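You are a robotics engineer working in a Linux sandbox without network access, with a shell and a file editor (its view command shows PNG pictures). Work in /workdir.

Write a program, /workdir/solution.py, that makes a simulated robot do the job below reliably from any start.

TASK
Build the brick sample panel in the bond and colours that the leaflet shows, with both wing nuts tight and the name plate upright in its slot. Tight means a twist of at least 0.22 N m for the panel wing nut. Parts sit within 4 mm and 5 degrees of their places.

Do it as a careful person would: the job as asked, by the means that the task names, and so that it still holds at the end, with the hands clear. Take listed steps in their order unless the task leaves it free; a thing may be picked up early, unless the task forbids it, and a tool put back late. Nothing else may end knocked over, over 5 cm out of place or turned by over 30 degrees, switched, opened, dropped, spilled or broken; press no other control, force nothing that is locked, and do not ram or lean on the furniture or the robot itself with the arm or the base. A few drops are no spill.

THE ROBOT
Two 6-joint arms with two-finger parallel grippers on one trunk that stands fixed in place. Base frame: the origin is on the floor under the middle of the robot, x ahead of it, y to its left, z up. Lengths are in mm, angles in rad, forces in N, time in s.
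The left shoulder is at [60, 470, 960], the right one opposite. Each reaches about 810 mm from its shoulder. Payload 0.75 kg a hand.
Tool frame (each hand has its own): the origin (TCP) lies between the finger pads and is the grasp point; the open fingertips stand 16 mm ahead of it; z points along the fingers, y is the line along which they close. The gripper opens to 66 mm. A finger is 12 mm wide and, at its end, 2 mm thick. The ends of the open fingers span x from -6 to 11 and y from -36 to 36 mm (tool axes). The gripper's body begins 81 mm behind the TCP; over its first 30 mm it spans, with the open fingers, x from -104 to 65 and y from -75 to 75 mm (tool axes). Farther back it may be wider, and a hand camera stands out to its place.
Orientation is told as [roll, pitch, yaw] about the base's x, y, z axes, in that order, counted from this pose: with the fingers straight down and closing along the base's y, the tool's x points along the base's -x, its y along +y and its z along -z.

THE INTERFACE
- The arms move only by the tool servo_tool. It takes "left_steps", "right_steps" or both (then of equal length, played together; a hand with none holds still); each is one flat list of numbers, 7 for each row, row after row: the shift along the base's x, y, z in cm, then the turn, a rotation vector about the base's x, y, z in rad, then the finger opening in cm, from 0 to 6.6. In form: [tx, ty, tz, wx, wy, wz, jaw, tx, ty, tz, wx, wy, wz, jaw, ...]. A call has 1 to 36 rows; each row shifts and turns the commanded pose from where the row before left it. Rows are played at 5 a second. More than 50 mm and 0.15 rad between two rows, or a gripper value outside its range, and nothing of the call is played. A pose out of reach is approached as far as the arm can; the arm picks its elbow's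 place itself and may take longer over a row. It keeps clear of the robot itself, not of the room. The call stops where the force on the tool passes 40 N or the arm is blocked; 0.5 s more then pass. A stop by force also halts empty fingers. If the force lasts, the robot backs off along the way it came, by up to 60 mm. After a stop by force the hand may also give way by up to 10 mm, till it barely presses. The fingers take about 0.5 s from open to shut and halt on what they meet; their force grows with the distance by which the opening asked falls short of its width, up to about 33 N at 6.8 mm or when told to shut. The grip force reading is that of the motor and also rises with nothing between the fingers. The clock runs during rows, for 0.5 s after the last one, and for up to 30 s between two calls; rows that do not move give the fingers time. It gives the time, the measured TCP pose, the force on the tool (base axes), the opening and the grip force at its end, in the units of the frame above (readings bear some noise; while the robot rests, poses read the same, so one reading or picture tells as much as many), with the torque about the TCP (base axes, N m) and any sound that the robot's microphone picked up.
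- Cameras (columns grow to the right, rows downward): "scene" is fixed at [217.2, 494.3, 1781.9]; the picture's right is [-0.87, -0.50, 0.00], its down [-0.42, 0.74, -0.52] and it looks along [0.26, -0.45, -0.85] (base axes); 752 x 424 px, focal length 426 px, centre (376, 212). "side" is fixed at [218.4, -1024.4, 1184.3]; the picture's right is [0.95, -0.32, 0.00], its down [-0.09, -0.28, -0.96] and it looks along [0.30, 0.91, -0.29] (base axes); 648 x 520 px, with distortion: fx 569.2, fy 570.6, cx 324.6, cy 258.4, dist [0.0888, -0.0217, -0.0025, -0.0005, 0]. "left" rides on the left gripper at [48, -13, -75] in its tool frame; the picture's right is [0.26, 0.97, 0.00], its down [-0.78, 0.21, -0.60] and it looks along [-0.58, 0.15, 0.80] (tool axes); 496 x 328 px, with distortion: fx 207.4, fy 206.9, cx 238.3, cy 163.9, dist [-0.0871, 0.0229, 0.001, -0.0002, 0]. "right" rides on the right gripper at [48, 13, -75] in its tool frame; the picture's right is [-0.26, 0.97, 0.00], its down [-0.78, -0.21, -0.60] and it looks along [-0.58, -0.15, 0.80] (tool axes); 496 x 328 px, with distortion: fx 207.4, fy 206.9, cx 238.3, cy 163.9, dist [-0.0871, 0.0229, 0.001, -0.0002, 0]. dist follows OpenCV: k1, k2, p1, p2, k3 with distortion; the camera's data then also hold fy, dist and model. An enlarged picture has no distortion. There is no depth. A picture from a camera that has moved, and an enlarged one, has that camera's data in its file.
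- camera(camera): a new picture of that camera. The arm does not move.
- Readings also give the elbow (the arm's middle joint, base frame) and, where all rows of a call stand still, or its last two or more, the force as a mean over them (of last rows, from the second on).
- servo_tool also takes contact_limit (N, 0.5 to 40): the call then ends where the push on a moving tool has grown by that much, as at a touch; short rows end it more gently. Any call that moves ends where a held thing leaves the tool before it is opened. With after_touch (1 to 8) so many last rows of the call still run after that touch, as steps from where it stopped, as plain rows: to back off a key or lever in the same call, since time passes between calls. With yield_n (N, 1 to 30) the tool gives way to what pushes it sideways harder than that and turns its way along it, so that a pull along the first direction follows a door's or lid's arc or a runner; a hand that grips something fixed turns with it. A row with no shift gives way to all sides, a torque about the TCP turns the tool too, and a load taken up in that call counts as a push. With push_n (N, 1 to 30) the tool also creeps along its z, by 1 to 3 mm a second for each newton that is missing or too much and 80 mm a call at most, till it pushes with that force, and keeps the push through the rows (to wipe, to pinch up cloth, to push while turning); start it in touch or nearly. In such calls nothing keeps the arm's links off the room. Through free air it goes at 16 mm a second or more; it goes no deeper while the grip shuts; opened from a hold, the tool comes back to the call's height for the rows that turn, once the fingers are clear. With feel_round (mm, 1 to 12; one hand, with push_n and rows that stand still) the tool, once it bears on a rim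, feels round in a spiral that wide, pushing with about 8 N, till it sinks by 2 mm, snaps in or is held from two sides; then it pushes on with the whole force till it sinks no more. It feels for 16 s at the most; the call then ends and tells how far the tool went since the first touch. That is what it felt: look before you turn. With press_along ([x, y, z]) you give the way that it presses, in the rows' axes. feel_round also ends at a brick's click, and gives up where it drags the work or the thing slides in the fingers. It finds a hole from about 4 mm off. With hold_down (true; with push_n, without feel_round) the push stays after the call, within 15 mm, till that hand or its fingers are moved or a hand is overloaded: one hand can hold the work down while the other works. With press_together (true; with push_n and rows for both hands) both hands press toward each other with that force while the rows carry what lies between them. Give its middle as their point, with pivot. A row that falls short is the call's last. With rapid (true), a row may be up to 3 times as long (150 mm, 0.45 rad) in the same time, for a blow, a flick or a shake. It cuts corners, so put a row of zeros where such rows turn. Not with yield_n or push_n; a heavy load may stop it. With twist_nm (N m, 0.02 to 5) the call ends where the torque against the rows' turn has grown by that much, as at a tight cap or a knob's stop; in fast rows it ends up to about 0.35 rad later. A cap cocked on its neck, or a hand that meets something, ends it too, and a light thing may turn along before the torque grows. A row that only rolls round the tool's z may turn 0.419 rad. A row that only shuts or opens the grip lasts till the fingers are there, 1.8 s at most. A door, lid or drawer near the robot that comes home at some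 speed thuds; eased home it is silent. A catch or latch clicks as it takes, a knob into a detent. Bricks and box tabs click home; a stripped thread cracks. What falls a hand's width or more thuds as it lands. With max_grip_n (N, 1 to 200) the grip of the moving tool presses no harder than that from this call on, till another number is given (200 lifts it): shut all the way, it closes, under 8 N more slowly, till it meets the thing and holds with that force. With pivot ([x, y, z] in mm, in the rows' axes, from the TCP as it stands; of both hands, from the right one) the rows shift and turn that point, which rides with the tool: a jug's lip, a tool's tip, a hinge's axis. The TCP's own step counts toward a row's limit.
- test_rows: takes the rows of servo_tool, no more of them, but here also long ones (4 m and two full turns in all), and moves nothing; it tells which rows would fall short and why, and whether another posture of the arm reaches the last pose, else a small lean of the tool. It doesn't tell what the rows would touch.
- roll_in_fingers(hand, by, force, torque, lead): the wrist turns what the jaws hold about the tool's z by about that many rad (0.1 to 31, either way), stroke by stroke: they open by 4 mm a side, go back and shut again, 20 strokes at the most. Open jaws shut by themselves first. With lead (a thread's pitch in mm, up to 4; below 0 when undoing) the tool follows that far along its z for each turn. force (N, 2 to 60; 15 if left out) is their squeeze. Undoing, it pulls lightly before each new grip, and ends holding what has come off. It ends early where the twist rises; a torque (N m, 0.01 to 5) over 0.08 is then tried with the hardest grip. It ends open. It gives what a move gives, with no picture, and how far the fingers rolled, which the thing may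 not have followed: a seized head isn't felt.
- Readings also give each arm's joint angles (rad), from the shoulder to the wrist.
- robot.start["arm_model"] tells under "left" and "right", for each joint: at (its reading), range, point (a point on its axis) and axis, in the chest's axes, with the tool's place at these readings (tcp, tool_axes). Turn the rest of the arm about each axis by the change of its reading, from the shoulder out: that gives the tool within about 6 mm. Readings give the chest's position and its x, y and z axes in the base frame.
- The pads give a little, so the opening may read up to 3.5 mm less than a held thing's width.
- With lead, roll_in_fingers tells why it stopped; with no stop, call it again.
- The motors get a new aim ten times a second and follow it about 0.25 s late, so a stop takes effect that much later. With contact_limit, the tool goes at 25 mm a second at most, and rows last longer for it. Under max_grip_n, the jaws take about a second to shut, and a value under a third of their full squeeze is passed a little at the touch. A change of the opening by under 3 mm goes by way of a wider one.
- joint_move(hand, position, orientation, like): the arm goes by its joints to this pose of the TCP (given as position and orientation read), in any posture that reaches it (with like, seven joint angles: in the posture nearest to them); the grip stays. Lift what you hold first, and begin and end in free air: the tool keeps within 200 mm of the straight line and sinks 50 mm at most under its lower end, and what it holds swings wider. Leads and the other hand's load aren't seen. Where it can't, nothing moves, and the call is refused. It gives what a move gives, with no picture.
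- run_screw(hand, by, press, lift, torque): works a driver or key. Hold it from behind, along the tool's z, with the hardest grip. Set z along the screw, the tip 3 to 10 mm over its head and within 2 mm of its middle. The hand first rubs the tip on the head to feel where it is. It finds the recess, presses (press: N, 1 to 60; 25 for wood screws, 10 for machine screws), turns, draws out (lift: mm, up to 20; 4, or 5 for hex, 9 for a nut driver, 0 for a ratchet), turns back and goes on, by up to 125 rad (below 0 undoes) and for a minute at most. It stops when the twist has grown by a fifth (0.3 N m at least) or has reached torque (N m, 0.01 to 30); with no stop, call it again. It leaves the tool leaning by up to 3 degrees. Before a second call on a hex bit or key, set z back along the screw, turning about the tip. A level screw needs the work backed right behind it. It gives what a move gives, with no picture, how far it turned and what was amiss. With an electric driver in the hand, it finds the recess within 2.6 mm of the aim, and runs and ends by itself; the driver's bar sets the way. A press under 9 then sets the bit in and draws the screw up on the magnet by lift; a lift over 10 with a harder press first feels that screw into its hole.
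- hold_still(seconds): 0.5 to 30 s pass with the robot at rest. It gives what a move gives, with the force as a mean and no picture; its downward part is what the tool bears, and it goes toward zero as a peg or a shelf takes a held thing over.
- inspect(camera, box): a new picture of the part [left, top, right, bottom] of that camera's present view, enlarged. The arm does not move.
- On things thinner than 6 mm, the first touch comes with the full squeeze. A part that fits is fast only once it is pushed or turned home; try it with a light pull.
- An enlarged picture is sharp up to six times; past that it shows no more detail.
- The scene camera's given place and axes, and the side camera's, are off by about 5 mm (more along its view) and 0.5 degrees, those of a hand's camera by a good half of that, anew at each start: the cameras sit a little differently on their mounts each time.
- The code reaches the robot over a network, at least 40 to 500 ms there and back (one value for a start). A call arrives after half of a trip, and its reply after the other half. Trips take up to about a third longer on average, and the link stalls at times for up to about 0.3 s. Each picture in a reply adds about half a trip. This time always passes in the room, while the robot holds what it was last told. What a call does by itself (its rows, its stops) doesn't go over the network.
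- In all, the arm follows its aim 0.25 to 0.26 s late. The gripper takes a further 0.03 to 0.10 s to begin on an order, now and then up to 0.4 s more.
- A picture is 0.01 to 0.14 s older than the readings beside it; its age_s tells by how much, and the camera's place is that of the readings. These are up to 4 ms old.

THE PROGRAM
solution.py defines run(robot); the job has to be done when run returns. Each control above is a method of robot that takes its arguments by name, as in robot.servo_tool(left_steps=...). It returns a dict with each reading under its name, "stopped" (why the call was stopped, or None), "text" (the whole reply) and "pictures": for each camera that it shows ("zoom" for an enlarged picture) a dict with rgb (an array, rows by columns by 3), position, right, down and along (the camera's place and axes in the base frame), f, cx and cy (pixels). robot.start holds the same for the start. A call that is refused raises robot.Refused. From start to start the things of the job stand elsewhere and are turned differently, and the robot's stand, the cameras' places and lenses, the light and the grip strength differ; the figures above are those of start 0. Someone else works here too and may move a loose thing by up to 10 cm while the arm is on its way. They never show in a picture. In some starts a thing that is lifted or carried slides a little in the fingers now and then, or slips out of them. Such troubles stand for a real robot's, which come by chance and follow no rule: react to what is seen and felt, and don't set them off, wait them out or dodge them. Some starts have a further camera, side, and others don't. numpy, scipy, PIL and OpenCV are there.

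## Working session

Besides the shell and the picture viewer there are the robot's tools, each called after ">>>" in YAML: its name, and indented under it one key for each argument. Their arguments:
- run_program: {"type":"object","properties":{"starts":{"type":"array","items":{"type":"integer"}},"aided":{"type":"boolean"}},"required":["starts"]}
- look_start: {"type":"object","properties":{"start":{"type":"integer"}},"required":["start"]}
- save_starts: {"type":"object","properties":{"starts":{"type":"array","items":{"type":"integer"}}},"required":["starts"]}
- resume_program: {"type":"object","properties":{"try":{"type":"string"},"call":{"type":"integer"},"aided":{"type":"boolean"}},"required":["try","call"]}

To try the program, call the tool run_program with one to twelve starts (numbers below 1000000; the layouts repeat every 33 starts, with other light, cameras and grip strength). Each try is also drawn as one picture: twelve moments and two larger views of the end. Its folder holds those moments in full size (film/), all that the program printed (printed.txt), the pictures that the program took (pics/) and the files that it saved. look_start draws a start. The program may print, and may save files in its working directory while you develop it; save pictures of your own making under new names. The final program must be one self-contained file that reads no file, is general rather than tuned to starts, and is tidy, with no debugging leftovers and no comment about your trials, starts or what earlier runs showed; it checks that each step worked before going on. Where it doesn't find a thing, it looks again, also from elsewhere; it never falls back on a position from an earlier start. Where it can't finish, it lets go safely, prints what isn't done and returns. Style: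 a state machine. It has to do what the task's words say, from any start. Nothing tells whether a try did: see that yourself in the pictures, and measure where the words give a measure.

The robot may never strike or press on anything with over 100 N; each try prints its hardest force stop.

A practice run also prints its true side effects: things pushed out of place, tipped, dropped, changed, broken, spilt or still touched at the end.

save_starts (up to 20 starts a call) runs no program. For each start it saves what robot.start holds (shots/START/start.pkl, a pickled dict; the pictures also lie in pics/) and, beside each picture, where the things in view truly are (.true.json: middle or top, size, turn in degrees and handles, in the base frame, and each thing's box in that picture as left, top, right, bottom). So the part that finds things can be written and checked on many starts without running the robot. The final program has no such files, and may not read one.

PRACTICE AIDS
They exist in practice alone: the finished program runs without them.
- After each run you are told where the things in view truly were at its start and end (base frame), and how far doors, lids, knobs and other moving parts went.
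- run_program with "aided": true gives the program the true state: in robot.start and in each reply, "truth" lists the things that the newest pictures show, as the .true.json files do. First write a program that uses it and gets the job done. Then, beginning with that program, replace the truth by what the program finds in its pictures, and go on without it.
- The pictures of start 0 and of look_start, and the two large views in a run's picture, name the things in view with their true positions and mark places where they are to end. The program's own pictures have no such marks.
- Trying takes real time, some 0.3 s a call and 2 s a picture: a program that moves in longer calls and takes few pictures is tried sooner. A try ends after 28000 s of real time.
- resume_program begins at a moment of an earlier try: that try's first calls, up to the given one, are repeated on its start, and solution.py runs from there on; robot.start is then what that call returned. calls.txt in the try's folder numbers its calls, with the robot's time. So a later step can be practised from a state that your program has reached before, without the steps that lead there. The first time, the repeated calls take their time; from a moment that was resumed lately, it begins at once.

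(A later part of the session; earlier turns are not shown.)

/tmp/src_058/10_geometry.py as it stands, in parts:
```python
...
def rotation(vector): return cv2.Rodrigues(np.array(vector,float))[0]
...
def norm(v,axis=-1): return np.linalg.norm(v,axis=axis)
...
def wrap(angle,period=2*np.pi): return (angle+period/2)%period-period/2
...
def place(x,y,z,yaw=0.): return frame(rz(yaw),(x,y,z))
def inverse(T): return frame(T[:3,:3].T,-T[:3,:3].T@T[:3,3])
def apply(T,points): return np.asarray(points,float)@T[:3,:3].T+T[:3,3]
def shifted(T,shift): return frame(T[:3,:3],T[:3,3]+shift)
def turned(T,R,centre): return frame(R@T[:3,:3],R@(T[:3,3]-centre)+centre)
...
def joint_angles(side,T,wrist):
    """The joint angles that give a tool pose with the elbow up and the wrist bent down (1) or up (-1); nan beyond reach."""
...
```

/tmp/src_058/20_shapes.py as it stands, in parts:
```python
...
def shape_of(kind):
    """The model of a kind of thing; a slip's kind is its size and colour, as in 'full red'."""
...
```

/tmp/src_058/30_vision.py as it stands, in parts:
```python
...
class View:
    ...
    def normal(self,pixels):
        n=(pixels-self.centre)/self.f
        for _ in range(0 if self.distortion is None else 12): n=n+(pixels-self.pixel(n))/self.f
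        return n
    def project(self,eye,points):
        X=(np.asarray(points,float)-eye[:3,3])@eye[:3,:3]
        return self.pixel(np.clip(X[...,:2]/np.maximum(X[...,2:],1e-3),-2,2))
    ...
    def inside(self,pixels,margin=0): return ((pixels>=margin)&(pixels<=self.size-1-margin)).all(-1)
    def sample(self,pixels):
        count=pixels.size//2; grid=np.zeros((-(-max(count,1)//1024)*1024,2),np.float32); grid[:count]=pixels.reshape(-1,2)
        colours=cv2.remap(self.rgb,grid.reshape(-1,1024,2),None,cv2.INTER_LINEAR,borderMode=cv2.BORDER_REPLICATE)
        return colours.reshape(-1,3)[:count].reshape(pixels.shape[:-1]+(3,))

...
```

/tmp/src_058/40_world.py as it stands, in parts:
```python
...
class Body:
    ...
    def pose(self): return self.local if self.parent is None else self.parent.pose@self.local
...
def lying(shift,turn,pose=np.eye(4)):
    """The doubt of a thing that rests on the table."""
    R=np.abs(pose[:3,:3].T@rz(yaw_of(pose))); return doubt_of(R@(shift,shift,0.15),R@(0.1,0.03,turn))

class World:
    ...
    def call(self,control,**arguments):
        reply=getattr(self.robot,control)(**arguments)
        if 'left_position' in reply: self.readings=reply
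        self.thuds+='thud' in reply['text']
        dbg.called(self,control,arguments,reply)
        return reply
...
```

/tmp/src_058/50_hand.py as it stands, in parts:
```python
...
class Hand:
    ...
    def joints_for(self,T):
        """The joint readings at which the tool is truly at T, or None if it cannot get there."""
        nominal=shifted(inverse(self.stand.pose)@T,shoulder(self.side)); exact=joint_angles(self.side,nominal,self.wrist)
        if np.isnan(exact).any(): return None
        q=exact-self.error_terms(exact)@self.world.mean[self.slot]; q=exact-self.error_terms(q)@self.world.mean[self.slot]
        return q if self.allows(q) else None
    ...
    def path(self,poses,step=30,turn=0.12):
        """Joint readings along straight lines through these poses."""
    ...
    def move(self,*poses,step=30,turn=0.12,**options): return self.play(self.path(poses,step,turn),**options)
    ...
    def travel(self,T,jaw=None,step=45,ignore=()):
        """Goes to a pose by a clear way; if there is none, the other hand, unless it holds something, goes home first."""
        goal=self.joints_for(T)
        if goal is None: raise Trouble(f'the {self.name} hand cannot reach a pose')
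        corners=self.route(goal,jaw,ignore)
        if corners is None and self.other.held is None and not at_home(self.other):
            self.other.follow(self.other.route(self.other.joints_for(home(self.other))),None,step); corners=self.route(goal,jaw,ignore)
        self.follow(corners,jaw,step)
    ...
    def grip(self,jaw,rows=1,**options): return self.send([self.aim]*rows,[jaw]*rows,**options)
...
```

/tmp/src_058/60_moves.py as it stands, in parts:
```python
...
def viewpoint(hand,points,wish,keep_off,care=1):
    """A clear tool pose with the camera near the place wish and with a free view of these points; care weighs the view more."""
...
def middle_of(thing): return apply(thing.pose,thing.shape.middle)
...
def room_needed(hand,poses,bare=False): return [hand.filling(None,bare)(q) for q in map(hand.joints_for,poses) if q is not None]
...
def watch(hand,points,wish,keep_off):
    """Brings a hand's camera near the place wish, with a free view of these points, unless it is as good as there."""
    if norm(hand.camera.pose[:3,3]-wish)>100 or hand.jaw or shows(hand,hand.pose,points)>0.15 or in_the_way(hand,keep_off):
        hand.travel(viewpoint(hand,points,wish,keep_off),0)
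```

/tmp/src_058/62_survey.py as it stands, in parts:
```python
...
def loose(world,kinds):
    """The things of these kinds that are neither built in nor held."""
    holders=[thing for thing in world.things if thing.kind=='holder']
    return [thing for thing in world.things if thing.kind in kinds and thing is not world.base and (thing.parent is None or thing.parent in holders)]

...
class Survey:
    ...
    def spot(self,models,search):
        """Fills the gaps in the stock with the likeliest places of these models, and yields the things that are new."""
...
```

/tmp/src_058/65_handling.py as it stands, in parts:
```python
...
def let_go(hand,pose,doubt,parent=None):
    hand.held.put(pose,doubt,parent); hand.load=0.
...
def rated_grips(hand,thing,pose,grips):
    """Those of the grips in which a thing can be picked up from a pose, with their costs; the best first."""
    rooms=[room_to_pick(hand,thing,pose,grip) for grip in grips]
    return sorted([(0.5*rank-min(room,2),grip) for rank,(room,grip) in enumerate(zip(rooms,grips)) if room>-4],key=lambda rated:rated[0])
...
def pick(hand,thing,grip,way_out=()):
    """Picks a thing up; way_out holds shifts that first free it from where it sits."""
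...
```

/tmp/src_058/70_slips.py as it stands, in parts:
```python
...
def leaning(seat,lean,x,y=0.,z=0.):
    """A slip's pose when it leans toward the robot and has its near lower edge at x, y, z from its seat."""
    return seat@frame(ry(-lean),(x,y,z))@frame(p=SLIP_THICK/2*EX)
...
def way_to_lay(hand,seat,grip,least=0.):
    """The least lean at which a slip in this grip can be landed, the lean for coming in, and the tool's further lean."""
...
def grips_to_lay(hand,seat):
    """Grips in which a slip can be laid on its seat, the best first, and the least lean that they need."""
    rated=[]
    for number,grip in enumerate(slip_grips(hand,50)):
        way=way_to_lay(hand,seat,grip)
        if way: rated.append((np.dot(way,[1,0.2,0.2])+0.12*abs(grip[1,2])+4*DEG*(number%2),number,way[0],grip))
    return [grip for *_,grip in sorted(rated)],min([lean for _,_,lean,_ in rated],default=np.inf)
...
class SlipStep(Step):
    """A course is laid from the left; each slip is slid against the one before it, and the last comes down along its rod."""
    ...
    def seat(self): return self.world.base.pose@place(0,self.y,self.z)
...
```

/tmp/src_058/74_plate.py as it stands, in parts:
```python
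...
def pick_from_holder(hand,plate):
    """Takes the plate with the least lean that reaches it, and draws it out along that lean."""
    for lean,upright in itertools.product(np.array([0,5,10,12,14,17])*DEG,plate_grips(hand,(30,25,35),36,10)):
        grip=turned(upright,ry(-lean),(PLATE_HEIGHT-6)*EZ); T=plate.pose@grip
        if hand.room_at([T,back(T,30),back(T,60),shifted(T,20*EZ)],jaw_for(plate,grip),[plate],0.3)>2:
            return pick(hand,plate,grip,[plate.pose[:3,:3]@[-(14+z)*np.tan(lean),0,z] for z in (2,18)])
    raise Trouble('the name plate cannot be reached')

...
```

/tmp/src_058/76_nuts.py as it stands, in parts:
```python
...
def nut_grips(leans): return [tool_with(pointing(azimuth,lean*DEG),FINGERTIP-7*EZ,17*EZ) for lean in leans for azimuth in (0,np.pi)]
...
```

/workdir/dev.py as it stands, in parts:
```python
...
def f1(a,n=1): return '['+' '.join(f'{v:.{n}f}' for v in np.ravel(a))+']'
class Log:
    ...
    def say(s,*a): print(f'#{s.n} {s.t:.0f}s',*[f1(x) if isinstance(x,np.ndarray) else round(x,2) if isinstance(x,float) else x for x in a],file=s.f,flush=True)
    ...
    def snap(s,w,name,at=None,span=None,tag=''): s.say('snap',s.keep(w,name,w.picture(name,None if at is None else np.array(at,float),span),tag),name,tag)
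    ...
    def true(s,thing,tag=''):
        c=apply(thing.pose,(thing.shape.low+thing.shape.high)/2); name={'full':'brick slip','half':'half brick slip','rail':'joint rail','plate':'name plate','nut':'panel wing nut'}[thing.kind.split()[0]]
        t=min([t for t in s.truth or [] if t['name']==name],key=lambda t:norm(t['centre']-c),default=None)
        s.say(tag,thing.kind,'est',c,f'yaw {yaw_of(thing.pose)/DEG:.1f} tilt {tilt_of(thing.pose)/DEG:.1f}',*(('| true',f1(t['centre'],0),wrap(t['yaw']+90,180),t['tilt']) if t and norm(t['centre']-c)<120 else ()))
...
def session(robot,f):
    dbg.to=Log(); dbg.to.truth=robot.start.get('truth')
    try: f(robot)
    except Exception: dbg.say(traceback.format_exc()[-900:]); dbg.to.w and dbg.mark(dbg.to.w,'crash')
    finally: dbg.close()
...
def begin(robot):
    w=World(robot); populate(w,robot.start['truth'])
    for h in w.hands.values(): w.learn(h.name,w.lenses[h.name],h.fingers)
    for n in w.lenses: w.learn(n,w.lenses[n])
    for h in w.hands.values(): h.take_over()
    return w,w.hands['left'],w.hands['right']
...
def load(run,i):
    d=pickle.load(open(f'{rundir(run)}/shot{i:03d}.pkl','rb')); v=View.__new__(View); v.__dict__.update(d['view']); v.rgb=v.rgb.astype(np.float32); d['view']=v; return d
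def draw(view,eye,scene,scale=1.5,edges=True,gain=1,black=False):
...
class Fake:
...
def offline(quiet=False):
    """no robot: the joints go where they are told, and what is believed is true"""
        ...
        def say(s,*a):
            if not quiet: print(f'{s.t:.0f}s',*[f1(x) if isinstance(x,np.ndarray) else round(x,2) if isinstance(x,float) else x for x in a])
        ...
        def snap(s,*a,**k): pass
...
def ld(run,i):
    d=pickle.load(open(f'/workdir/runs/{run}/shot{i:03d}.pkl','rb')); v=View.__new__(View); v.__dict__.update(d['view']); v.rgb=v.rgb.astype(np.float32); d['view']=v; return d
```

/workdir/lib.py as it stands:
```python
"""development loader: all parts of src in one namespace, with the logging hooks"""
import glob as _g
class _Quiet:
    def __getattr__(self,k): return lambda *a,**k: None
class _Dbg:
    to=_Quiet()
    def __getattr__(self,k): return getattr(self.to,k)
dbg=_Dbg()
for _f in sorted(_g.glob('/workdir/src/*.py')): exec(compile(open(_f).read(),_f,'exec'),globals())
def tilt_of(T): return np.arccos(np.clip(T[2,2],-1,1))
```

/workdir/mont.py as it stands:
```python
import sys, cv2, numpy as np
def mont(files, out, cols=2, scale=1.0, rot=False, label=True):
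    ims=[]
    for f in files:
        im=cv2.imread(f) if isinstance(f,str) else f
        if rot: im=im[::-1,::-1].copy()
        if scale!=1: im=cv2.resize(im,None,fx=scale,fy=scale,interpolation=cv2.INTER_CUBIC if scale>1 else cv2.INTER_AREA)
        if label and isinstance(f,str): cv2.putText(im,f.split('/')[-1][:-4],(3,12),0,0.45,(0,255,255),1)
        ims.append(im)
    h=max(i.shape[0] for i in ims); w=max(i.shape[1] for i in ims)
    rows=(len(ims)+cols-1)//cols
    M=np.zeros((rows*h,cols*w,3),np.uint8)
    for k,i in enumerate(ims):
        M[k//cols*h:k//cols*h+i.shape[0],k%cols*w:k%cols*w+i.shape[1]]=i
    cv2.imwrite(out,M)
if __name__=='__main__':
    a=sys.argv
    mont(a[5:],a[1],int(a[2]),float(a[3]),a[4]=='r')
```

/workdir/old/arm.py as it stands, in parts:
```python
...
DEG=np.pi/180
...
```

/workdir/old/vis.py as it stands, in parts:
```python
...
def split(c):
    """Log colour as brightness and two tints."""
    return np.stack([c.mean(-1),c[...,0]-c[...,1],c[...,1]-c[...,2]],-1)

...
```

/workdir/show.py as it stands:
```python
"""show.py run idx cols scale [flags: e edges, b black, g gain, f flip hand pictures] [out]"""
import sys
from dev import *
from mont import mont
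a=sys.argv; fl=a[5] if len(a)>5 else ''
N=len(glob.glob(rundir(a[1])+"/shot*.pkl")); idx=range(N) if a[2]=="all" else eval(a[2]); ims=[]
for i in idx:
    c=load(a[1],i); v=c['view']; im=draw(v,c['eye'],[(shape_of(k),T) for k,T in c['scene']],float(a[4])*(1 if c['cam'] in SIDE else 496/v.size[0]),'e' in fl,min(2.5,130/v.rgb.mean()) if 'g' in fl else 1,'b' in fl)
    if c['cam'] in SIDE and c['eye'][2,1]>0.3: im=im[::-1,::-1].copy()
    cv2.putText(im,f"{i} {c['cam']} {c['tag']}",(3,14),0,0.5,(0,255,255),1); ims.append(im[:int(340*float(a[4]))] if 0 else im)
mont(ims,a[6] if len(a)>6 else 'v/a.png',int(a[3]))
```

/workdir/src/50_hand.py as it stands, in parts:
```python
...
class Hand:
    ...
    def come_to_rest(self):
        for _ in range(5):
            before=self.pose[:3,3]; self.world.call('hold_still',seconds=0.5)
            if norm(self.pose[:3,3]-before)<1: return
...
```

View /workdir/v/a.png

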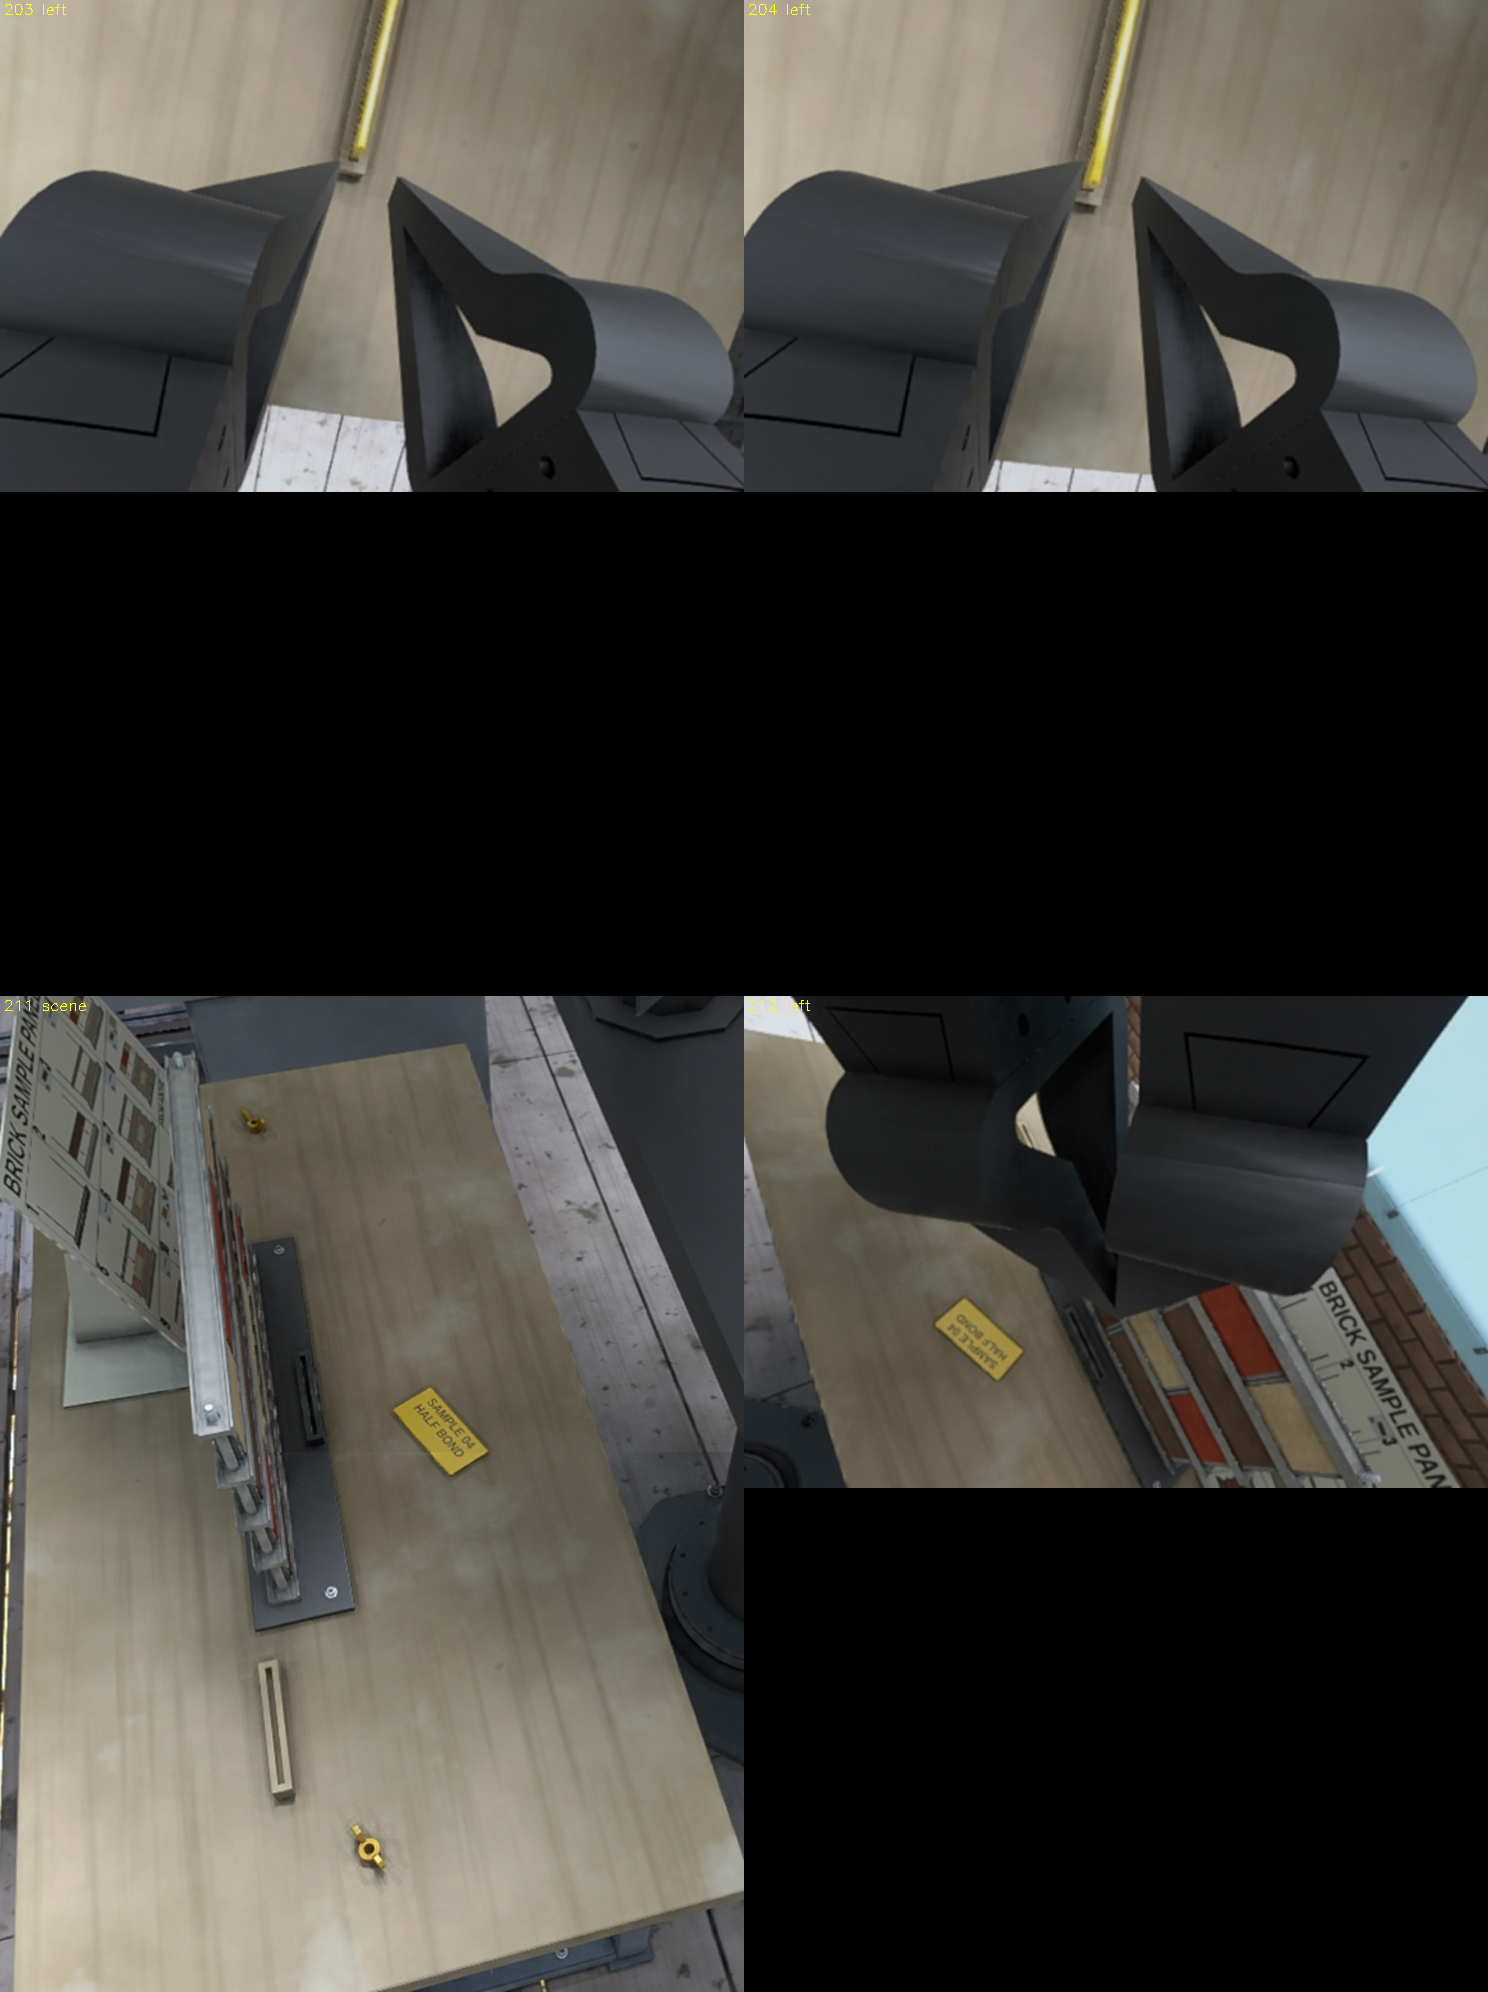

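```bash
cd /workdir && cat > t41.py <<'EOF'
from dev import *
w=pickle.load(open('runs/058_start106/state0494.pkl','rb')); offline()
c=load('058_start106',170)
s=SlipStep(w,3,1); h=s.hand=w.hands['left']; grips,lean=grips_to_lay(h,s.seat())
for hh in w.hands.values():
  for g in grips_to_lay(hh,s.seat())[0]:
    way=way_to_lay(hh,s.seat(),g); print(hh.name,f1(g[:3,2],2),f1(g[:3,0],1),f1(np.array(way)/DEG,0))
    for y,z in ((0,66),(-6,70),(0,0)):
        T=leaning(s.seat(),np.interp(z,[0,HOVER],way[:2]),ENTRY,y,z)@g; q=joint_angles(hh.side,T,1); print('   ',y,z,f1(q,2),hh.joints_for(T) is not None)
EOF
python3 t41.py; python3 show.py 058_start142 "[201,202,205,207]" 2 1.2; cat t17.py
```

```text
left [0.00 -0.64 -0.77] [-0.0 -0.8 0.6] [36 38 0]
    0 66 [0.65 0.76 0.67 0.30 0.83 1.88] True
    -6 70 [0.66 0.80 0.59 0.28 0.87 1.91] True
    0 0 [0.64 0.78 0.85 0.39 0.67 1.79] True
left [0.00 -0.50 -0.87] [-0.0 -0.9 0.5] [36 42 8]
    0 66 [0.72 0.77 0.63 -0.02 0.87 2.11] True
    -6 70 [0.73 0.81 0.54 -0.03 0.92 2.12] True
    0 0 [0.70 0.83 0.69 0.06 0.83 2.09] True
left [0.00 -0.64 -0.77] [-0.0 0.8 -0.6] [32 38 8]
    0 66 [0.66 0.78 0.63 0.28 0.85 -1.23] True
    -6 70 [0.67 0.81 0.55 0.26 0.89 -1.21] True
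    0 0 [0.64 0.84 0.69 0.37 0.81 -1.27] True
left [0.00 -0.50 -0.87] [-0.0 0.9 -0.5] [36 44 8]
    0 66 [0.74 0.75 0.67 -0.07 0.82 -1.01] True
    -6 70 [0.75 0.79 0.59 -0.07 0.87 -1.00] True
    0 0 [0.71 0.85 0.64 0.05 0.85 -1.04] True
left [0.00 -0.34 -0.94] [-0.0 -0.9 0.3] [42 48 8]
    0 66 [0.81 0.78 0.63 -0.36 0.91 2.33] True
    -6 70 [0.81 0.83 0.53 -0.35 0.96 2.31] True
    0 0 [0.78 0.84 0.68 -0.28 0.86 2.32] True
left [0.00 -0.77 -0.64] [-0.0 0.6 -0.8] [40 40 16]
    0 66 [0.61 0.71 0.83 0.64 0.70 -1.59] True
    -6 70 [0.62 0.73 0.78 0.61 0.72 -1.55] True
    0 0 [0.61 0.74 1.01 0.83 0.55 -1.82] True
left [0.00 -0.34 -0.94] [-0.0 0.9 -0.3] [44 50 8]
    0 66 [0.82 0.77 0.66 -0.41 0.87 -0.77] True
    -6 70 [0.83 0.82 0.57 -0.40 0.92 -0.79] True
    0 0 [0.80 0.83 0.71 -0.33 0.83 -0.78] True
right [0.00 0.77 -0.64] [-0.0 0.6 0.8] [28 34 8]
    0 66 [0.57 0.79 0.66 0.65 0.87 1.64] True
    -6 70 [0.56 0.77 0.68 0.65 0.87 1.63] True
    0 0 [0.55 0.87 0.71 0.73 0.85 1.60] True
right [0.00 0.64 -0.77] [-0.0 0.8 0.6] [30 38 8]
    0 66 [0.64 0.75 0.69 0.34 0.83 1.83] True
    -6 70 [0.63 0.73 0.72 0.35 0.83 1.82] True
    0 0 [0.61 0.86 0.66 0.42 0.87 1.83] True
right [0.00 0.77 -0.64] [-0.0 -0.6 -0.8] [28 34 8]
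    0 66 [0.58 0.80 0.64 0.63 0.88 -1.48] True
    -6 70 [0.57 0.78 0.66 0.64 0.88 -1.49] True
    0 0 [0.56 0.87 0.69 0.71 0.86 -1.52] True
right [0.00 0.50 -0.87] [-0.0 0.9 0.5] [36 42 8]
    0 66 [0.71 0.75 0.68 0.01 0.85 2.06] True
    -6 70 [0.70 0.72 0.70 0.02 0.84 2.05] True
    0 0 [0.69 0.81 0.72 0.10 0.81 2.04] True
right [0.00 0.64 -0.77] [-0.0 -0.8 -0.6] [32 38 8]
    0 66 [0.65 0.76 0.66 0.32 0.84 -1.28] True
    -6 70 [0.64 0.74 0.69 0.33 0.84 -1.30] True
    0 0 [0.63 0.83 0.71 0.41 0.82 -1.32] True
right [0.00 0.50 -0.87] [-0.0 -0.9 -0.5] [36 42 8]
    0 66 [0.72 0.76 0.63 0.00 0.87 -1.06] True
    -6 70 [0.71 0.74 0.66 0.01 0.87 -1.08] True
    0 0 [0.70 0.83 0.68 0.08 0.84 -1.09] True
right [0.00 0.34 -0.94] [-0.0 0.9 0.3] [42 48 8]
    0 66 [0.79 0.75 0.69 -0.33 0.87 2.30] True
    -6 70 [0.79 0.72 0.72 -0.33 0.86 2.29] True
    0 0 [0.77 0.81 0.74 -0.25 0.83 2.29] True
right [0.00 0.34 -0.94] [-0.0 -0.9 -0.3] [42 48 8]
    0 66 [0.80 0.77 0.64 -0.34 0.90 -0.84] True
    -6 70 [0.80 0.75 0.67 -0.33 0.89 -0.84] True
    0 0 [0.78 0.83 0.69 -0.26 0.86 -0.85] True
right [0.00 0.17 -0.98] [-0.0 1.0 0.2] [48 54 12]
    0 66 [0.87 0.80 0.63 -0.64 0.97 2.51] True
    -6 70 [0.86 0.77 0.68 -0.64 0.95 2.51] True
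    0 0 [0.85 0.86 0.68 -0.56 0.93 2.51] True
from dev import *
import sys,io,contextlib
offline(True)
def spin(s):
    s.hand.play(s.arc(SWING)); s.hand.play(s.arc(-SWING)); s.part.put(s.seat(),doubt_of(0.2,0.2),s.world.base); return False
def tighten(s): s.hand.play(s.arc(-SWING)); return True
NutStep.spin,NutStep.tighten=spin,tighten
said=[]
dbg.to.say=lambda *a: said.append(a)
for n in map(int,sys.argv[1:]):
    t0=time.time(); dbg.to.t=0; dbg.to.looks=0; said.clear()
    r=Fake(n); r.Refused=KeyError; job=Job(r); w=job.world; populate(w,r.truth)
    if len(loose(w,['nut']))<2: w.add('nut',place(672,292,740,0.6) if n%2 else place(530,450,740,-0.6),lying(1,1))
    Job.survey=lambda j:j.choose; Job.start=lambda j:j.choose
    print('=====',n,dict(missing(w)),w.base.pose[:2,3]); job.run()
    print(f'sim {dbg.to.t:.0f} looks {dbg.to.looks} cpu {time.time()-t0:.0f} picks',sum(a[0]=='pick' for a in said),[a[1] for a in said if a[0]=='pick' and (a[1]=='DRAW' or a[-1]>4)],flush=True)
```

View /workdir/v/a.png

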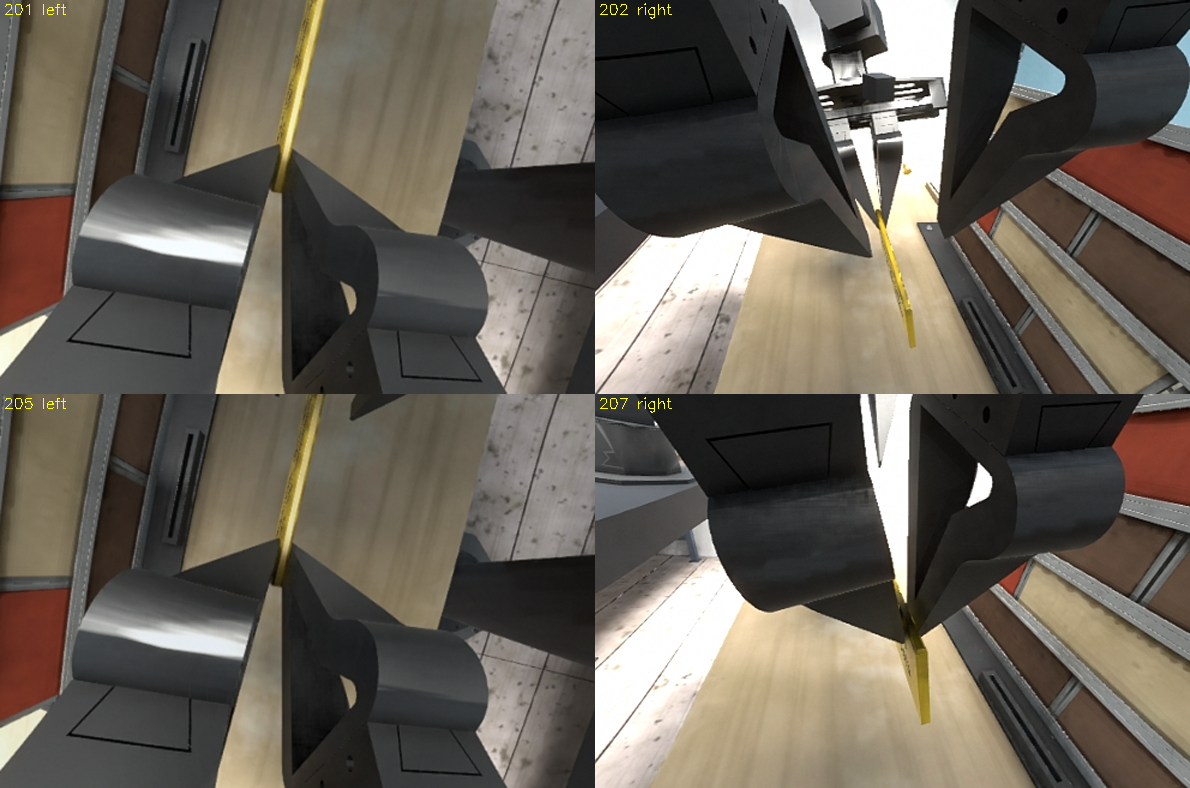

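```bash
cd /workdir && cat > solution.py <<'EOF'
import sys; sys.path.insert(0,'/workdir')
from dev import *
def run(robot): session(robot,test)
def test(robot):
    w,L,R=begin(robot); nut=loose(w,['nut'])[0]; h=L if nut.pose[1,3]>0 else R; rng=np.random.default_rng(int(nut.pose[0,3]))
    def tell(tag):
        for t in dbg.to.truth:
            if t['name'] in('panel wing nut',): dbg.say(tag,{k:v for k,v in t.items() if k!='box'})
    for height in (40,90,150):
        P=nut.pose; grip=rated_grips(h,nut,P,nut_grips((48,42,36,30,15)))[0][1]; pick(h,nut,grip)
        h.move(turned(shifted(P,height*EZ),rotation(rng.normal(0,0.15,3)),P[:3,3]+height*EZ)@inverse(nut.local)); let_go(h,P,lying(3,5)); h.grip(60); w.call('hold_still',seconds=1)
        h.travel(viewpoint(h,P[:3,3],P[:3,3]+[-110,0,160],[]),0); dbg.snap(w,h.name,P[:3,3],130); dbg.snap(w,'scene',P[:3,3],130); tell(height)
        t=[t for t in dbg.to.truth if t['name']=='panel wing nut']
        if not t or t[0]['tilt']>10: break
        nut.put(place(*t[0]['centre'][:2],740,wrap(np.radians(t[0]['yaw']+90),np.pi)),lying(1,1))
        if not rated_grips(h,nut,nut.pose,nut_grips((48,42,36,30,15))): break
    plate=loose(w,['plate'])[0]; m=middle_of(plate); watch(L,[m],m+[-200,0,110],[]); dbg.snap(w,'left',m,110)
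    pick_from_holder(L,plate); spot=place(450,60,900,-0.9); L.travel(spot@inverse(plate.local)); m=middle_of(plate)
    watch(R,[m],m+[0,-250,60],room_needed(L,[L.pose])); dbg.snap(w,'right',m,110)
EOF
```

```text
(no output)
```

>>> run_program:
  starts: [134,135,140,142]
  aided: true

```text
start 134: the program ran to its end; ended at 49 s after 33 calls; force stops 0; side effects: panel plate is still touched; picture: runs/059_start134/film.png
truly, at the start (base frame, mm): brick slip middle [352.0, 398.0, 768.0], turned -87.0 degrees; brick slip middle [416.0, -374.0, 768.0], turned -92.0 degrees; joint rail middle [338.0, 28.0, 746.0], turned -91.0 degrees; half brick slip middle [525.0, 315.0, 768.0], turned -90.0 degrees; brick slip middle [338.0, -399.0, 768.0], turned -90.0 degrees; half brick slip middle [686.0, 216.0, 768.0], turned -94.0 degrees; joint rail middle [419.0, -7.0, 746.0], turned -91.0 degrees; brick slip middle [481.0, 333.0, 768.0], turned -91.0 degrees; brick slip middle [477.0, -387.0, 768.0], turned -93.0 degrees; joint rail middle [464.0, -10.0, 746.0], turned -90.0 degrees; half brick slip middle [538.0, -305.0, 768.0], turned -96.0 degrees; brick slip middle [443.0, 384.0, 768.0], turned -91.0 degrees; half brick slip middle [600.0, -342.0, 768.0], turned -78.0 degrees; joint rail middle [536.0, 22.0, 746.0], turned -88.0 degrees; name plate middle [640.0, 325.0, 768.0], turned -90.0 degrees; panel wing nut middle [608.0, -483.0, 751.0], turned -102.0 degrees
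truly, at the end (base frame, mm): brick slip middle [352.0, 398.0, 768.0], turned -87.0 degrees; brick slip middle [416.0, -374.0, 768.0], turned -92.0 degrees; joint rail middle [338.0, 28.0, 746.0], turned -91.0 degrees; half brick slip middle [525.0, 315.0, 768.0], turned -90.0 degrees; brick slip middle [338.0, -399.0, 768.0], turned -90.0 degrees; half brick slip middle [686.0, 216.0, 768.0], turned -94.0 degrees; joint rail middle [419.0, -7.0, 746.0], turned -91.0 degrees; brick slip middle [481.0, 333.0, 768.0], turned -91.0 degrees; brick slip middle [477.0, -387.0, 768.0], turned -93.0 degrees; joint rail middle [464.0, -10.0, 746.0], turned -90.0 degrees; half brick slip middle [538.0, -305.0, 768.0], turned -96.0 degrees; brick slip middle [443.0, 384.0, 768.0], turned -91.0 degrees; half brick slip middle [600.0, -342.0, 768.0], turned -78.0 degrees; joint rail middle [536.0, 22.0, 746.0], turned -88.0 degrees; name plate middle [637.0, 326.0, 858.0], turned -89.0 degrees; panel wing nut middle [582.0, -479.0, 748.0], turned -96.0 degrees

start 135: the program ran to its end; ended at 34 s after 28 calls; force stops 0; side effects: panel plate is still touched; picture: runs/059_start135/film.png
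truly, at the start (base frame, mm): brick slip middle [358.0, 342.0, 768.0], turned -100.0 degrees; brick slip middle [429.0, -369.0, 768.0], turned -87.0 degrees; joint rail middle [332.0, -2.0, 746.0], turned -91.0 degrees; half brick slip middle [539.0, 323.0, 768.0], turned -94.0 degrees; brick slip middle [358.0, -383.0, 768.0], turned -74.0 degrees; half brick slip middle [594.0, 285.0, 768.0], turned -81.0 degrees; joint rail middle [397.0, -25.0, 746.0], turned -86.0 degrees; brick slip middle [478.0, 340.0, 768.0], turned -87.0 degrees; brick slip middle [477.0, -398.0, 768.0], turned -93.0 degrees; joint rail middle [470.0, -11.0, 746.0], turned -91.0 degrees; half brick slip middle [528.0, -339.0, 768.0], turned -85.0 degrees; brick slip middle [421.0, 363.0, 768.0], turned -94.0 degrees; half brick slip middle [578.0, -340.0, 768.0], turned -79.0 degrees; joint rail middle [542.0, 14.0, 746.0], turned -89.0 degrees; name plate middle [640.0, 325.0, 768.0], turned -90.0 degrees; panel wing nut middle [575.0, -474.0, 751.0], turned -126.0 degrees
truly, at the end (base frame, mm): brick slip middle [358.0, 342.0, 768.0], turned -100.0 degrees; brick slip middle [429.0, -369.0, 768.0], turned -87.0 degrees; joint rail middle [332.0, -2.0, 746.0], turned -91.0 degrees; half brick slip middle [539.0, 323.0, 768.0], turned -94.0 degrees; brick slip middle [358.0, -383.0, 768.0], turned -74.0 degrees; half brick slip middle [594.0, 285.0, 768.0], turned -81.0 degrees; joint rail middle [397.0, -25.0, 746.0], turned -86.0 degrees; brick slip middle [478.0, 340.0, 768.0], turned -87.0 degrees; brick slip middle [477.0, -398.0, 768.0], turned -93.0 degrees; joint rail middle [470.0, -11.0, 746.0], turned -91.0 degrees; half brick slip middle [528.0, -339.0, 768.0],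 turned -85.0 degrees; brick slip middle [421.0, 363.0, 768.0], turned -94.0 degrees; half brick slip middle [578.0, -340.0, 768.0], turned -79.0 degrees; joint rail middle [542.0, 14.0, 746.0], turned -89.0 degrees; name plate middle [642.0, 326.0, 870.0], turned -91.0 degrees; panel wing nut middle [539.0, -467.0, 747.0], turned -109.0 degrees

start 140: the program ran to its end; ended at 16 s after 10 calls; force stops 0; side effects: panel nut is still touched; picture: runs/059_start140/film.png
truly, at the start (base frame, mm): brick slip middle [359.0, 383.0, 768.0], turned -82.0 degrees; brick slip middle [407.0, -360.0, 768.0], turned -89.0 degrees; joint rail middle [344.0, 14.0, 746.0], turned -91.0 degrees; half brick slip middle [521.0, 305.0, 768.0], turned -90.0 degrees; brick slip middle [359.0, -379.0, 768.0], turned -93.0 degrees; half brick slip middle [711.0, 185.0, 768.0], turned -96.0 degrees; joint rail middle [404.0, -5.0, 746.0], turned -88.0 degrees; brick slip middle [478.0, 353.0, 768.0], turned -93.0 degrees; brick slip middle [458.0, -357.0, 768.0], turned -87.0 degrees; joint rail middle [462.0, 1.0, 746.0], turned -91.0 degrees; half brick slip middle [503.0, -320.0, 768.0], turned -88.0 degrees; brick slip middle [413.0, 341.0, 768.0], turned -92.0 degrees; half brick slip middle [601.0, -327.0, 768.0], turned -100.0 degrees; joint rail middle [513.0, -5.0, 746.0], turned -89.0 degrees; name plate middle [640.0, 325.0, 768.0], turned -90.0 degrees; panel wing nut middle [586.0, -452.0, 751.0], turned -51.0 degrees
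truly, at the end (base frame, mm): brick slip middle [359.0, 383.0, 768.0], turned -82.0 degrees; brick slip middle [407.0, -360.0, 768.0], turned -89.0 degrees; joint rail middle [344.0, 14.0, 746.0], turned -91.0 degrees; half brick slip middle [521.0, 305.0, 768.0], turned -90.0 degrees; brick slip middle [359.0, -379.0, 768.0], turned -93.0 degrees; half brick slip middle [711.0, 185.0, 768.0], turned -96.0 degrees; joint rail middle [404.0, -5.0, 746.0], turned -88.0 degrees; brick slip middle [478.0, 353.0, 768.0], turned -93.0 degrees; brick slip middle [458.0, -357.0, 768.0], turned -87.0 degrees; joint rail middle [462.0, 1.0, 746.0], turned -91.0 degrees; half brick slip middle [503.0, -320.0, 768.0], turned -88.0 degrees; brick slip middle [413.0, 341.0, 768.0], turned -92.0 degrees; half brick slip middle [601.0, -327.0, 768.0], turned -100.0 degrees; joint rail middle [513.0, -5.0, 746.0], turned -89.0 degrees; name plate middle [640.0, 325.0, 768.0], turned -90.0 degrees; panel wing nut middle [587.0, -452.0, 821.0], turned -51.0 degrees

start 142: the program ran to its end; ended at 43 s after 30 calls; force stops 0; side effects: panel plate is still touched; picture: runs/059_start142/film.png
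truly, at the start (base frame, mm): brick slip middle [359.0, 338.0, 768.0], turned -83.0 degrees; brick slip middle [424.0, -367.0, 768.0], turned -89.0 degrees; joint rail middle [338.0, -5.0, 746.0], turned -91.0 degrees; half brick slip middle [523.0, 316.0, 768.0], turned -96.0 degrees; brick slip middle [352.0, -373.0, 768.0], turned -91.0 degrees; half brick slip middle [719.0, 249.0, 768.0], turned -101.0 degrees; joint rail middle [397.0, -15.0, 746.0], turned -90.0 degrees; brick slip middle [478.0, 369.0, 768.0], turned -91.0 degrees; brick slip middle [470.0, -394.0, 768.0], turned -91.0 degrees; joint rail middle [465.0, 1.0, 746.0], turned -93.0 degrees; half brick slip middle [518.0, -325.0, 768.0], turned -96.0 degrees; brick slip middle [426.0, 369.0, 768.0], turned -88.0 degrees; half brick slip middle [608.0, -352.0, 768.0], turned -105.0 degrees; joint rail middle [521.0, -17.0, 746.0], turned -89.0 degrees; name plate middle [640.0, 325.0, 768.0], turned -90.0 degrees; panel wing nut middle [626.0, -446.0, 751.0], turned -96.0 degrees
truly, at the end (base frame, mm): brick slip middle [359.0, 338.0, 768.0], turned -83.0 degrees; brick slip middle [424.0, -367.0, 768.0], turned -89.0 degrees; joint rail middle [338.0, -5.0, 746.0], turned -91.0 degrees; half brick slip middle [523.0, 316.0, 768.0], turned -96.0 degrees; brick slip middle [352.0, -373.0, 768.0], turned -91.0 degrees; half brick slip middle [719.0, 249.0, 768.0], turned -101.0 degrees; joint rail middle [397.0, -15.0, 746.0], turned -90.0 degrees; brick slip middle [478.0, 369.0, 768.0], turned -91.0 degrees; brick slip middle [470.0, -394.0, 768.0], turned -91.0 degrees; joint rail middle [465.0, 1.0, 746.0], turned -93.0 degrees; half brick slip middle [518.0, -325.0, 768.0], turned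 -96.0 degrees; brick slip middle [426.0, 369.0, 768.0], turned -88.0 degrees; half brick slip middle [608.0, -352.0, 768.0], turned -106.0 degrees; joint rail middle [521.0, -17.0, 746.0], turned -89.0 degrees; name plate middle [642.0, 326.0, 861.0], turned -90.0 degrees; panel wing nut middle [600.0, -460.0, 748.0], turned -57.0 degrees
```

```bash
cd /workdir && for s in 134 135 140 142; do grep -E "snap|name'|Trouble|Error|TEXT" runs/059_start$s/log.txt | cut -c1-230; echo; done
cat > multi.py <<'EOF'
"""multi.py cols scale flags run:idx,idx ..."""
import sys
from dev import *
from mont import mont
a=sys.argv; ims=[]
for spec in a[4:]:
    run,idx=spec.split(':')
    for i in eval('['+idx+']'):
        c=load(run,i); v=c['view']; im=draw(v,c['eye'],[(shape_of(k),T) for k,T in c['scene']],float(a[2])*min(496/v.size[0],328/v.size[1]),'e' in a[3])
        if c['cam'] in SIDE and c['eye'][2,1]>0.3: im=im[::-1,::-1].copy()
        cv2.putText(im,f"{run[-3:]} {i} {c['cam']}",(3,14),0,0.5,(0,255,255),1); ims.append(im)
mont(ims,'v/a.png',int(a[1]))
EOF
```

```text
#17 23s snap 8 right 
#18 23s snap 9 scene 
#18 23s 40 {'name': 'panel wing nut', 'centre': [582.0, -479.0, 748.0], 'size': [40.0, 16.0, 23.0], 'yaw': -96.0, 'tilt': 90, 'foot_top_z': [734.0, 761.0]}
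#20 28s snap 10 left 
    if goal is None: raise Trouble(f'the {self.name} hand cannot reach a pose')
lib.Trouble: the left hand cannot reach a pose

#17 21s snap 8 right 
#18 21s snap 9 scene 
#18 21s 40 {'name': 'panel wing nut', 'centre': [539.0, -467.0, 747.0], 'size': [40.0, 16.0, 23.0], 'yaw': -109.0, 'tilt': 117, 'foot_top_z': [735.0, 759.0]}
#20 24s snap 10 left 
    if goal is None: raise Trouble(f'the {self.name} hand cannot reach a pose')
lib.Trouble: the left hand cannot reach a pose

    if q is None or np.abs(q-qs[-1]).max()>1.5: raise Trouble(f'the {self.name} hand cannot reach a pose')
lib.Trouble: the right hand cannot reach a pose

#18 24s snap 8 right 
#19 24s snap 9 scene 
#19 24s 40 {'name': 'panel wing nut', 'centre': [600.0, -460.0, 748.0], 'size': [40.0, 16.0, 23.0], 'yaw': -57.0, 'tilt': 90, 'foot_top_z': [734.0, 761.0]}
#21 29s snap 10 left 
    if goal is None: raise Trouble(f'the {self.name} hand cannot reach a pose')
lib.Trouble: the left hand cannot reach a pose
```

```bash
cd /workdir && python3 multi.py 3 0.9 - 059_start134:8,9,10 059_start135:8,9,10 059_start142:8,9,10
```

```text
(no output)
```

View /workdir/v/a.png

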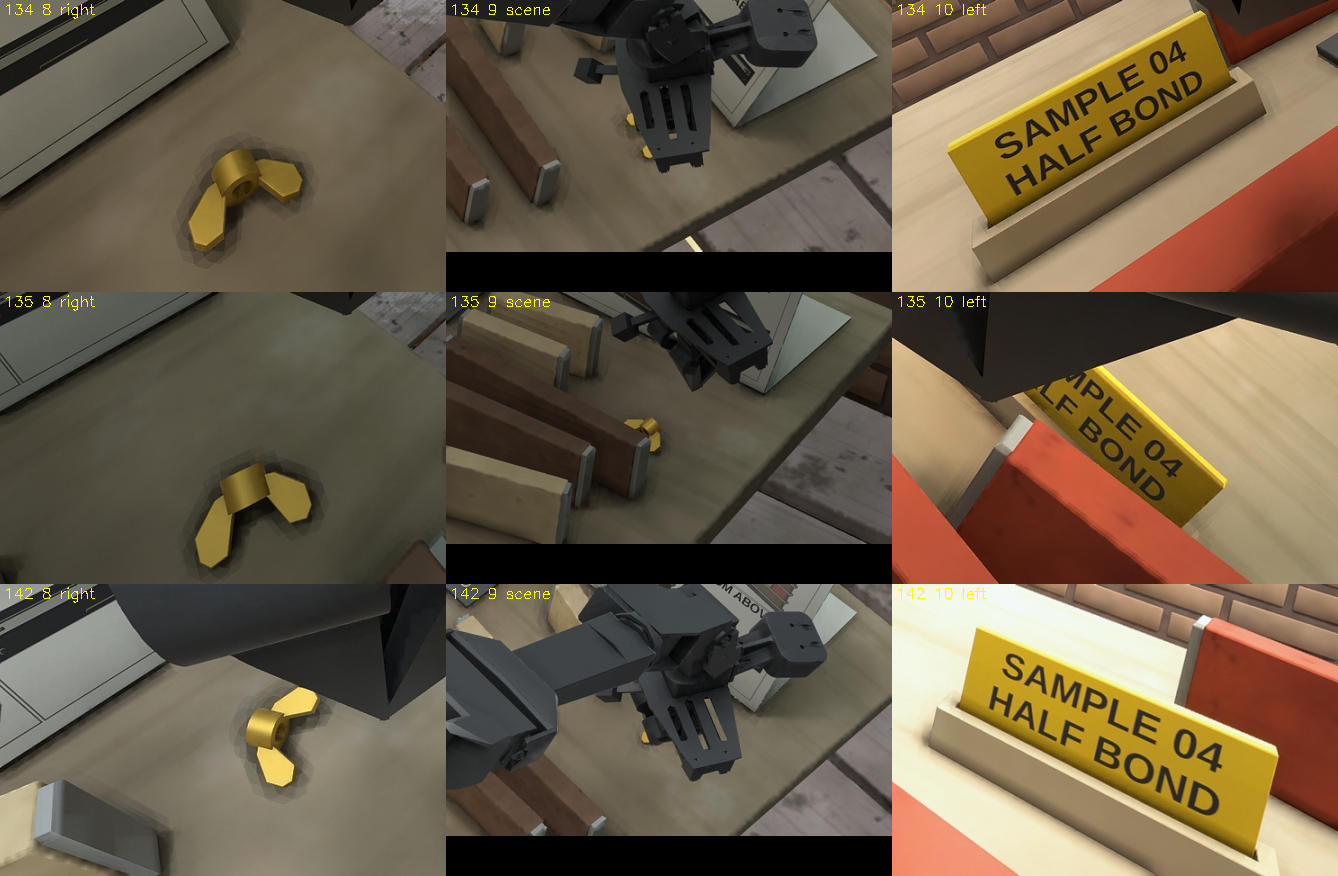

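```bash
cd /workdir && cat > t42.py <<'EOF'
from dev import *
best=[]
for d in glob.glob('runs/058_start1[34][25]')+glob.glob('runs/056_start1*')+glob.glob('runs/057_*'):
    for f in sorted(glob.glob(d+'/shot*.pkl')):
        i=int(f[-7:-4])
        if not(i<4 or 195<i<225): continue
        c=ld(d[5:],i)
        for k,T in c['scene']:
            if k=='plate':
                e=apply(inverse(T),c['eye'][:3,3]); px=c['view'].project(c['eye'],apply(T,[0,0,25]))
                if e[0]>0 and c['view'].inside(px,10): best.append((e[0]/norm(e)**2*c['view'].f[0],d[5:],i,px))
best.sort(key=lambda b:-b[0]); print(best[:4]); ims=[]
for _,r,i,px in best[:4]:
    c=ld(r,i); T=dict(c['scene'])['plate']; y,z=np.meshgrid(np.linspace(-60,60,300),np.linspace(55,-5,150))
    ims.append(c['view'].sample(c['view'].project(c['eye'],apply(T,np.dstack([2+0*y,y,z]))))[:,:,::-1])
cv2.imwrite('v/a.png',np.hstack(ims))
EOF
python3 t42.py
```

```text
[(np.float64(0.5997234503226574), '056_start115', 204, array([383.2, 208.2])), (np.float64(0.14370861850742261), '056_start115', 206, array([255.43,  69.24])), (np.float64(0.14119940838263564), '056_start115', 202, array([255.27,  69.6 ])), (np.float64(0.12946933761078286), '058_start135', 207, array([252.39,  60.55]))][ WARN:0@0.411] global loadsave.cpp:1063 imwrite_ Unsupported depth image for selected encoder is fallbacked to CV_8U.
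```

View /workdir/v/a.png

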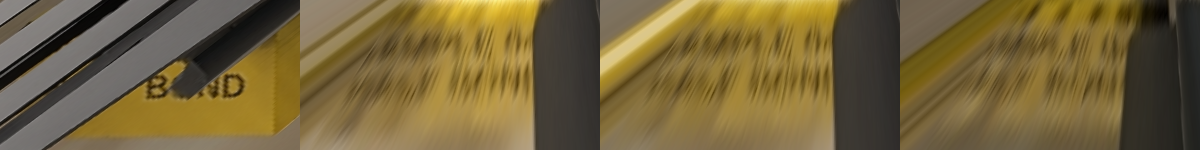

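```bash
cd /workdir && cat > t42.py <<'EOF'
from dev import *
for i in (211,212):
    c=load('058_start140',i); T=dict(c['scene'])['plate']; y,z=np.meshgrid(np.linspace(-40,40,100),np.arange(1,46,2))
    g=c['view'].sample(c['view'].project(c['eye'],apply(T,np.dstack([-2+0*y,y,z]))))[:,:,:2].mean(2); print(f1(g.mean(1),0)); print(f1(g.std(1),0))
EOF
python3 t42.py
```

```text
[133 158 145 130 130 128 130 152 158 150 129 130 127 128 149 158 158 158 158 158 159 160 147]
[2 1 10 19 18 20 17 4 1 6 16 17 18 16 8 3 3 3 4 4 5 6 8]
[151 148 132 127 125 127 138 152 149 133 126 123 124 132 149 153 153 153 153 153 152 136 100]
[3 4 13 14 14 12 9 2 3 10 12 14 11 11 3 1 1 1 1 1 1 2 2]
```

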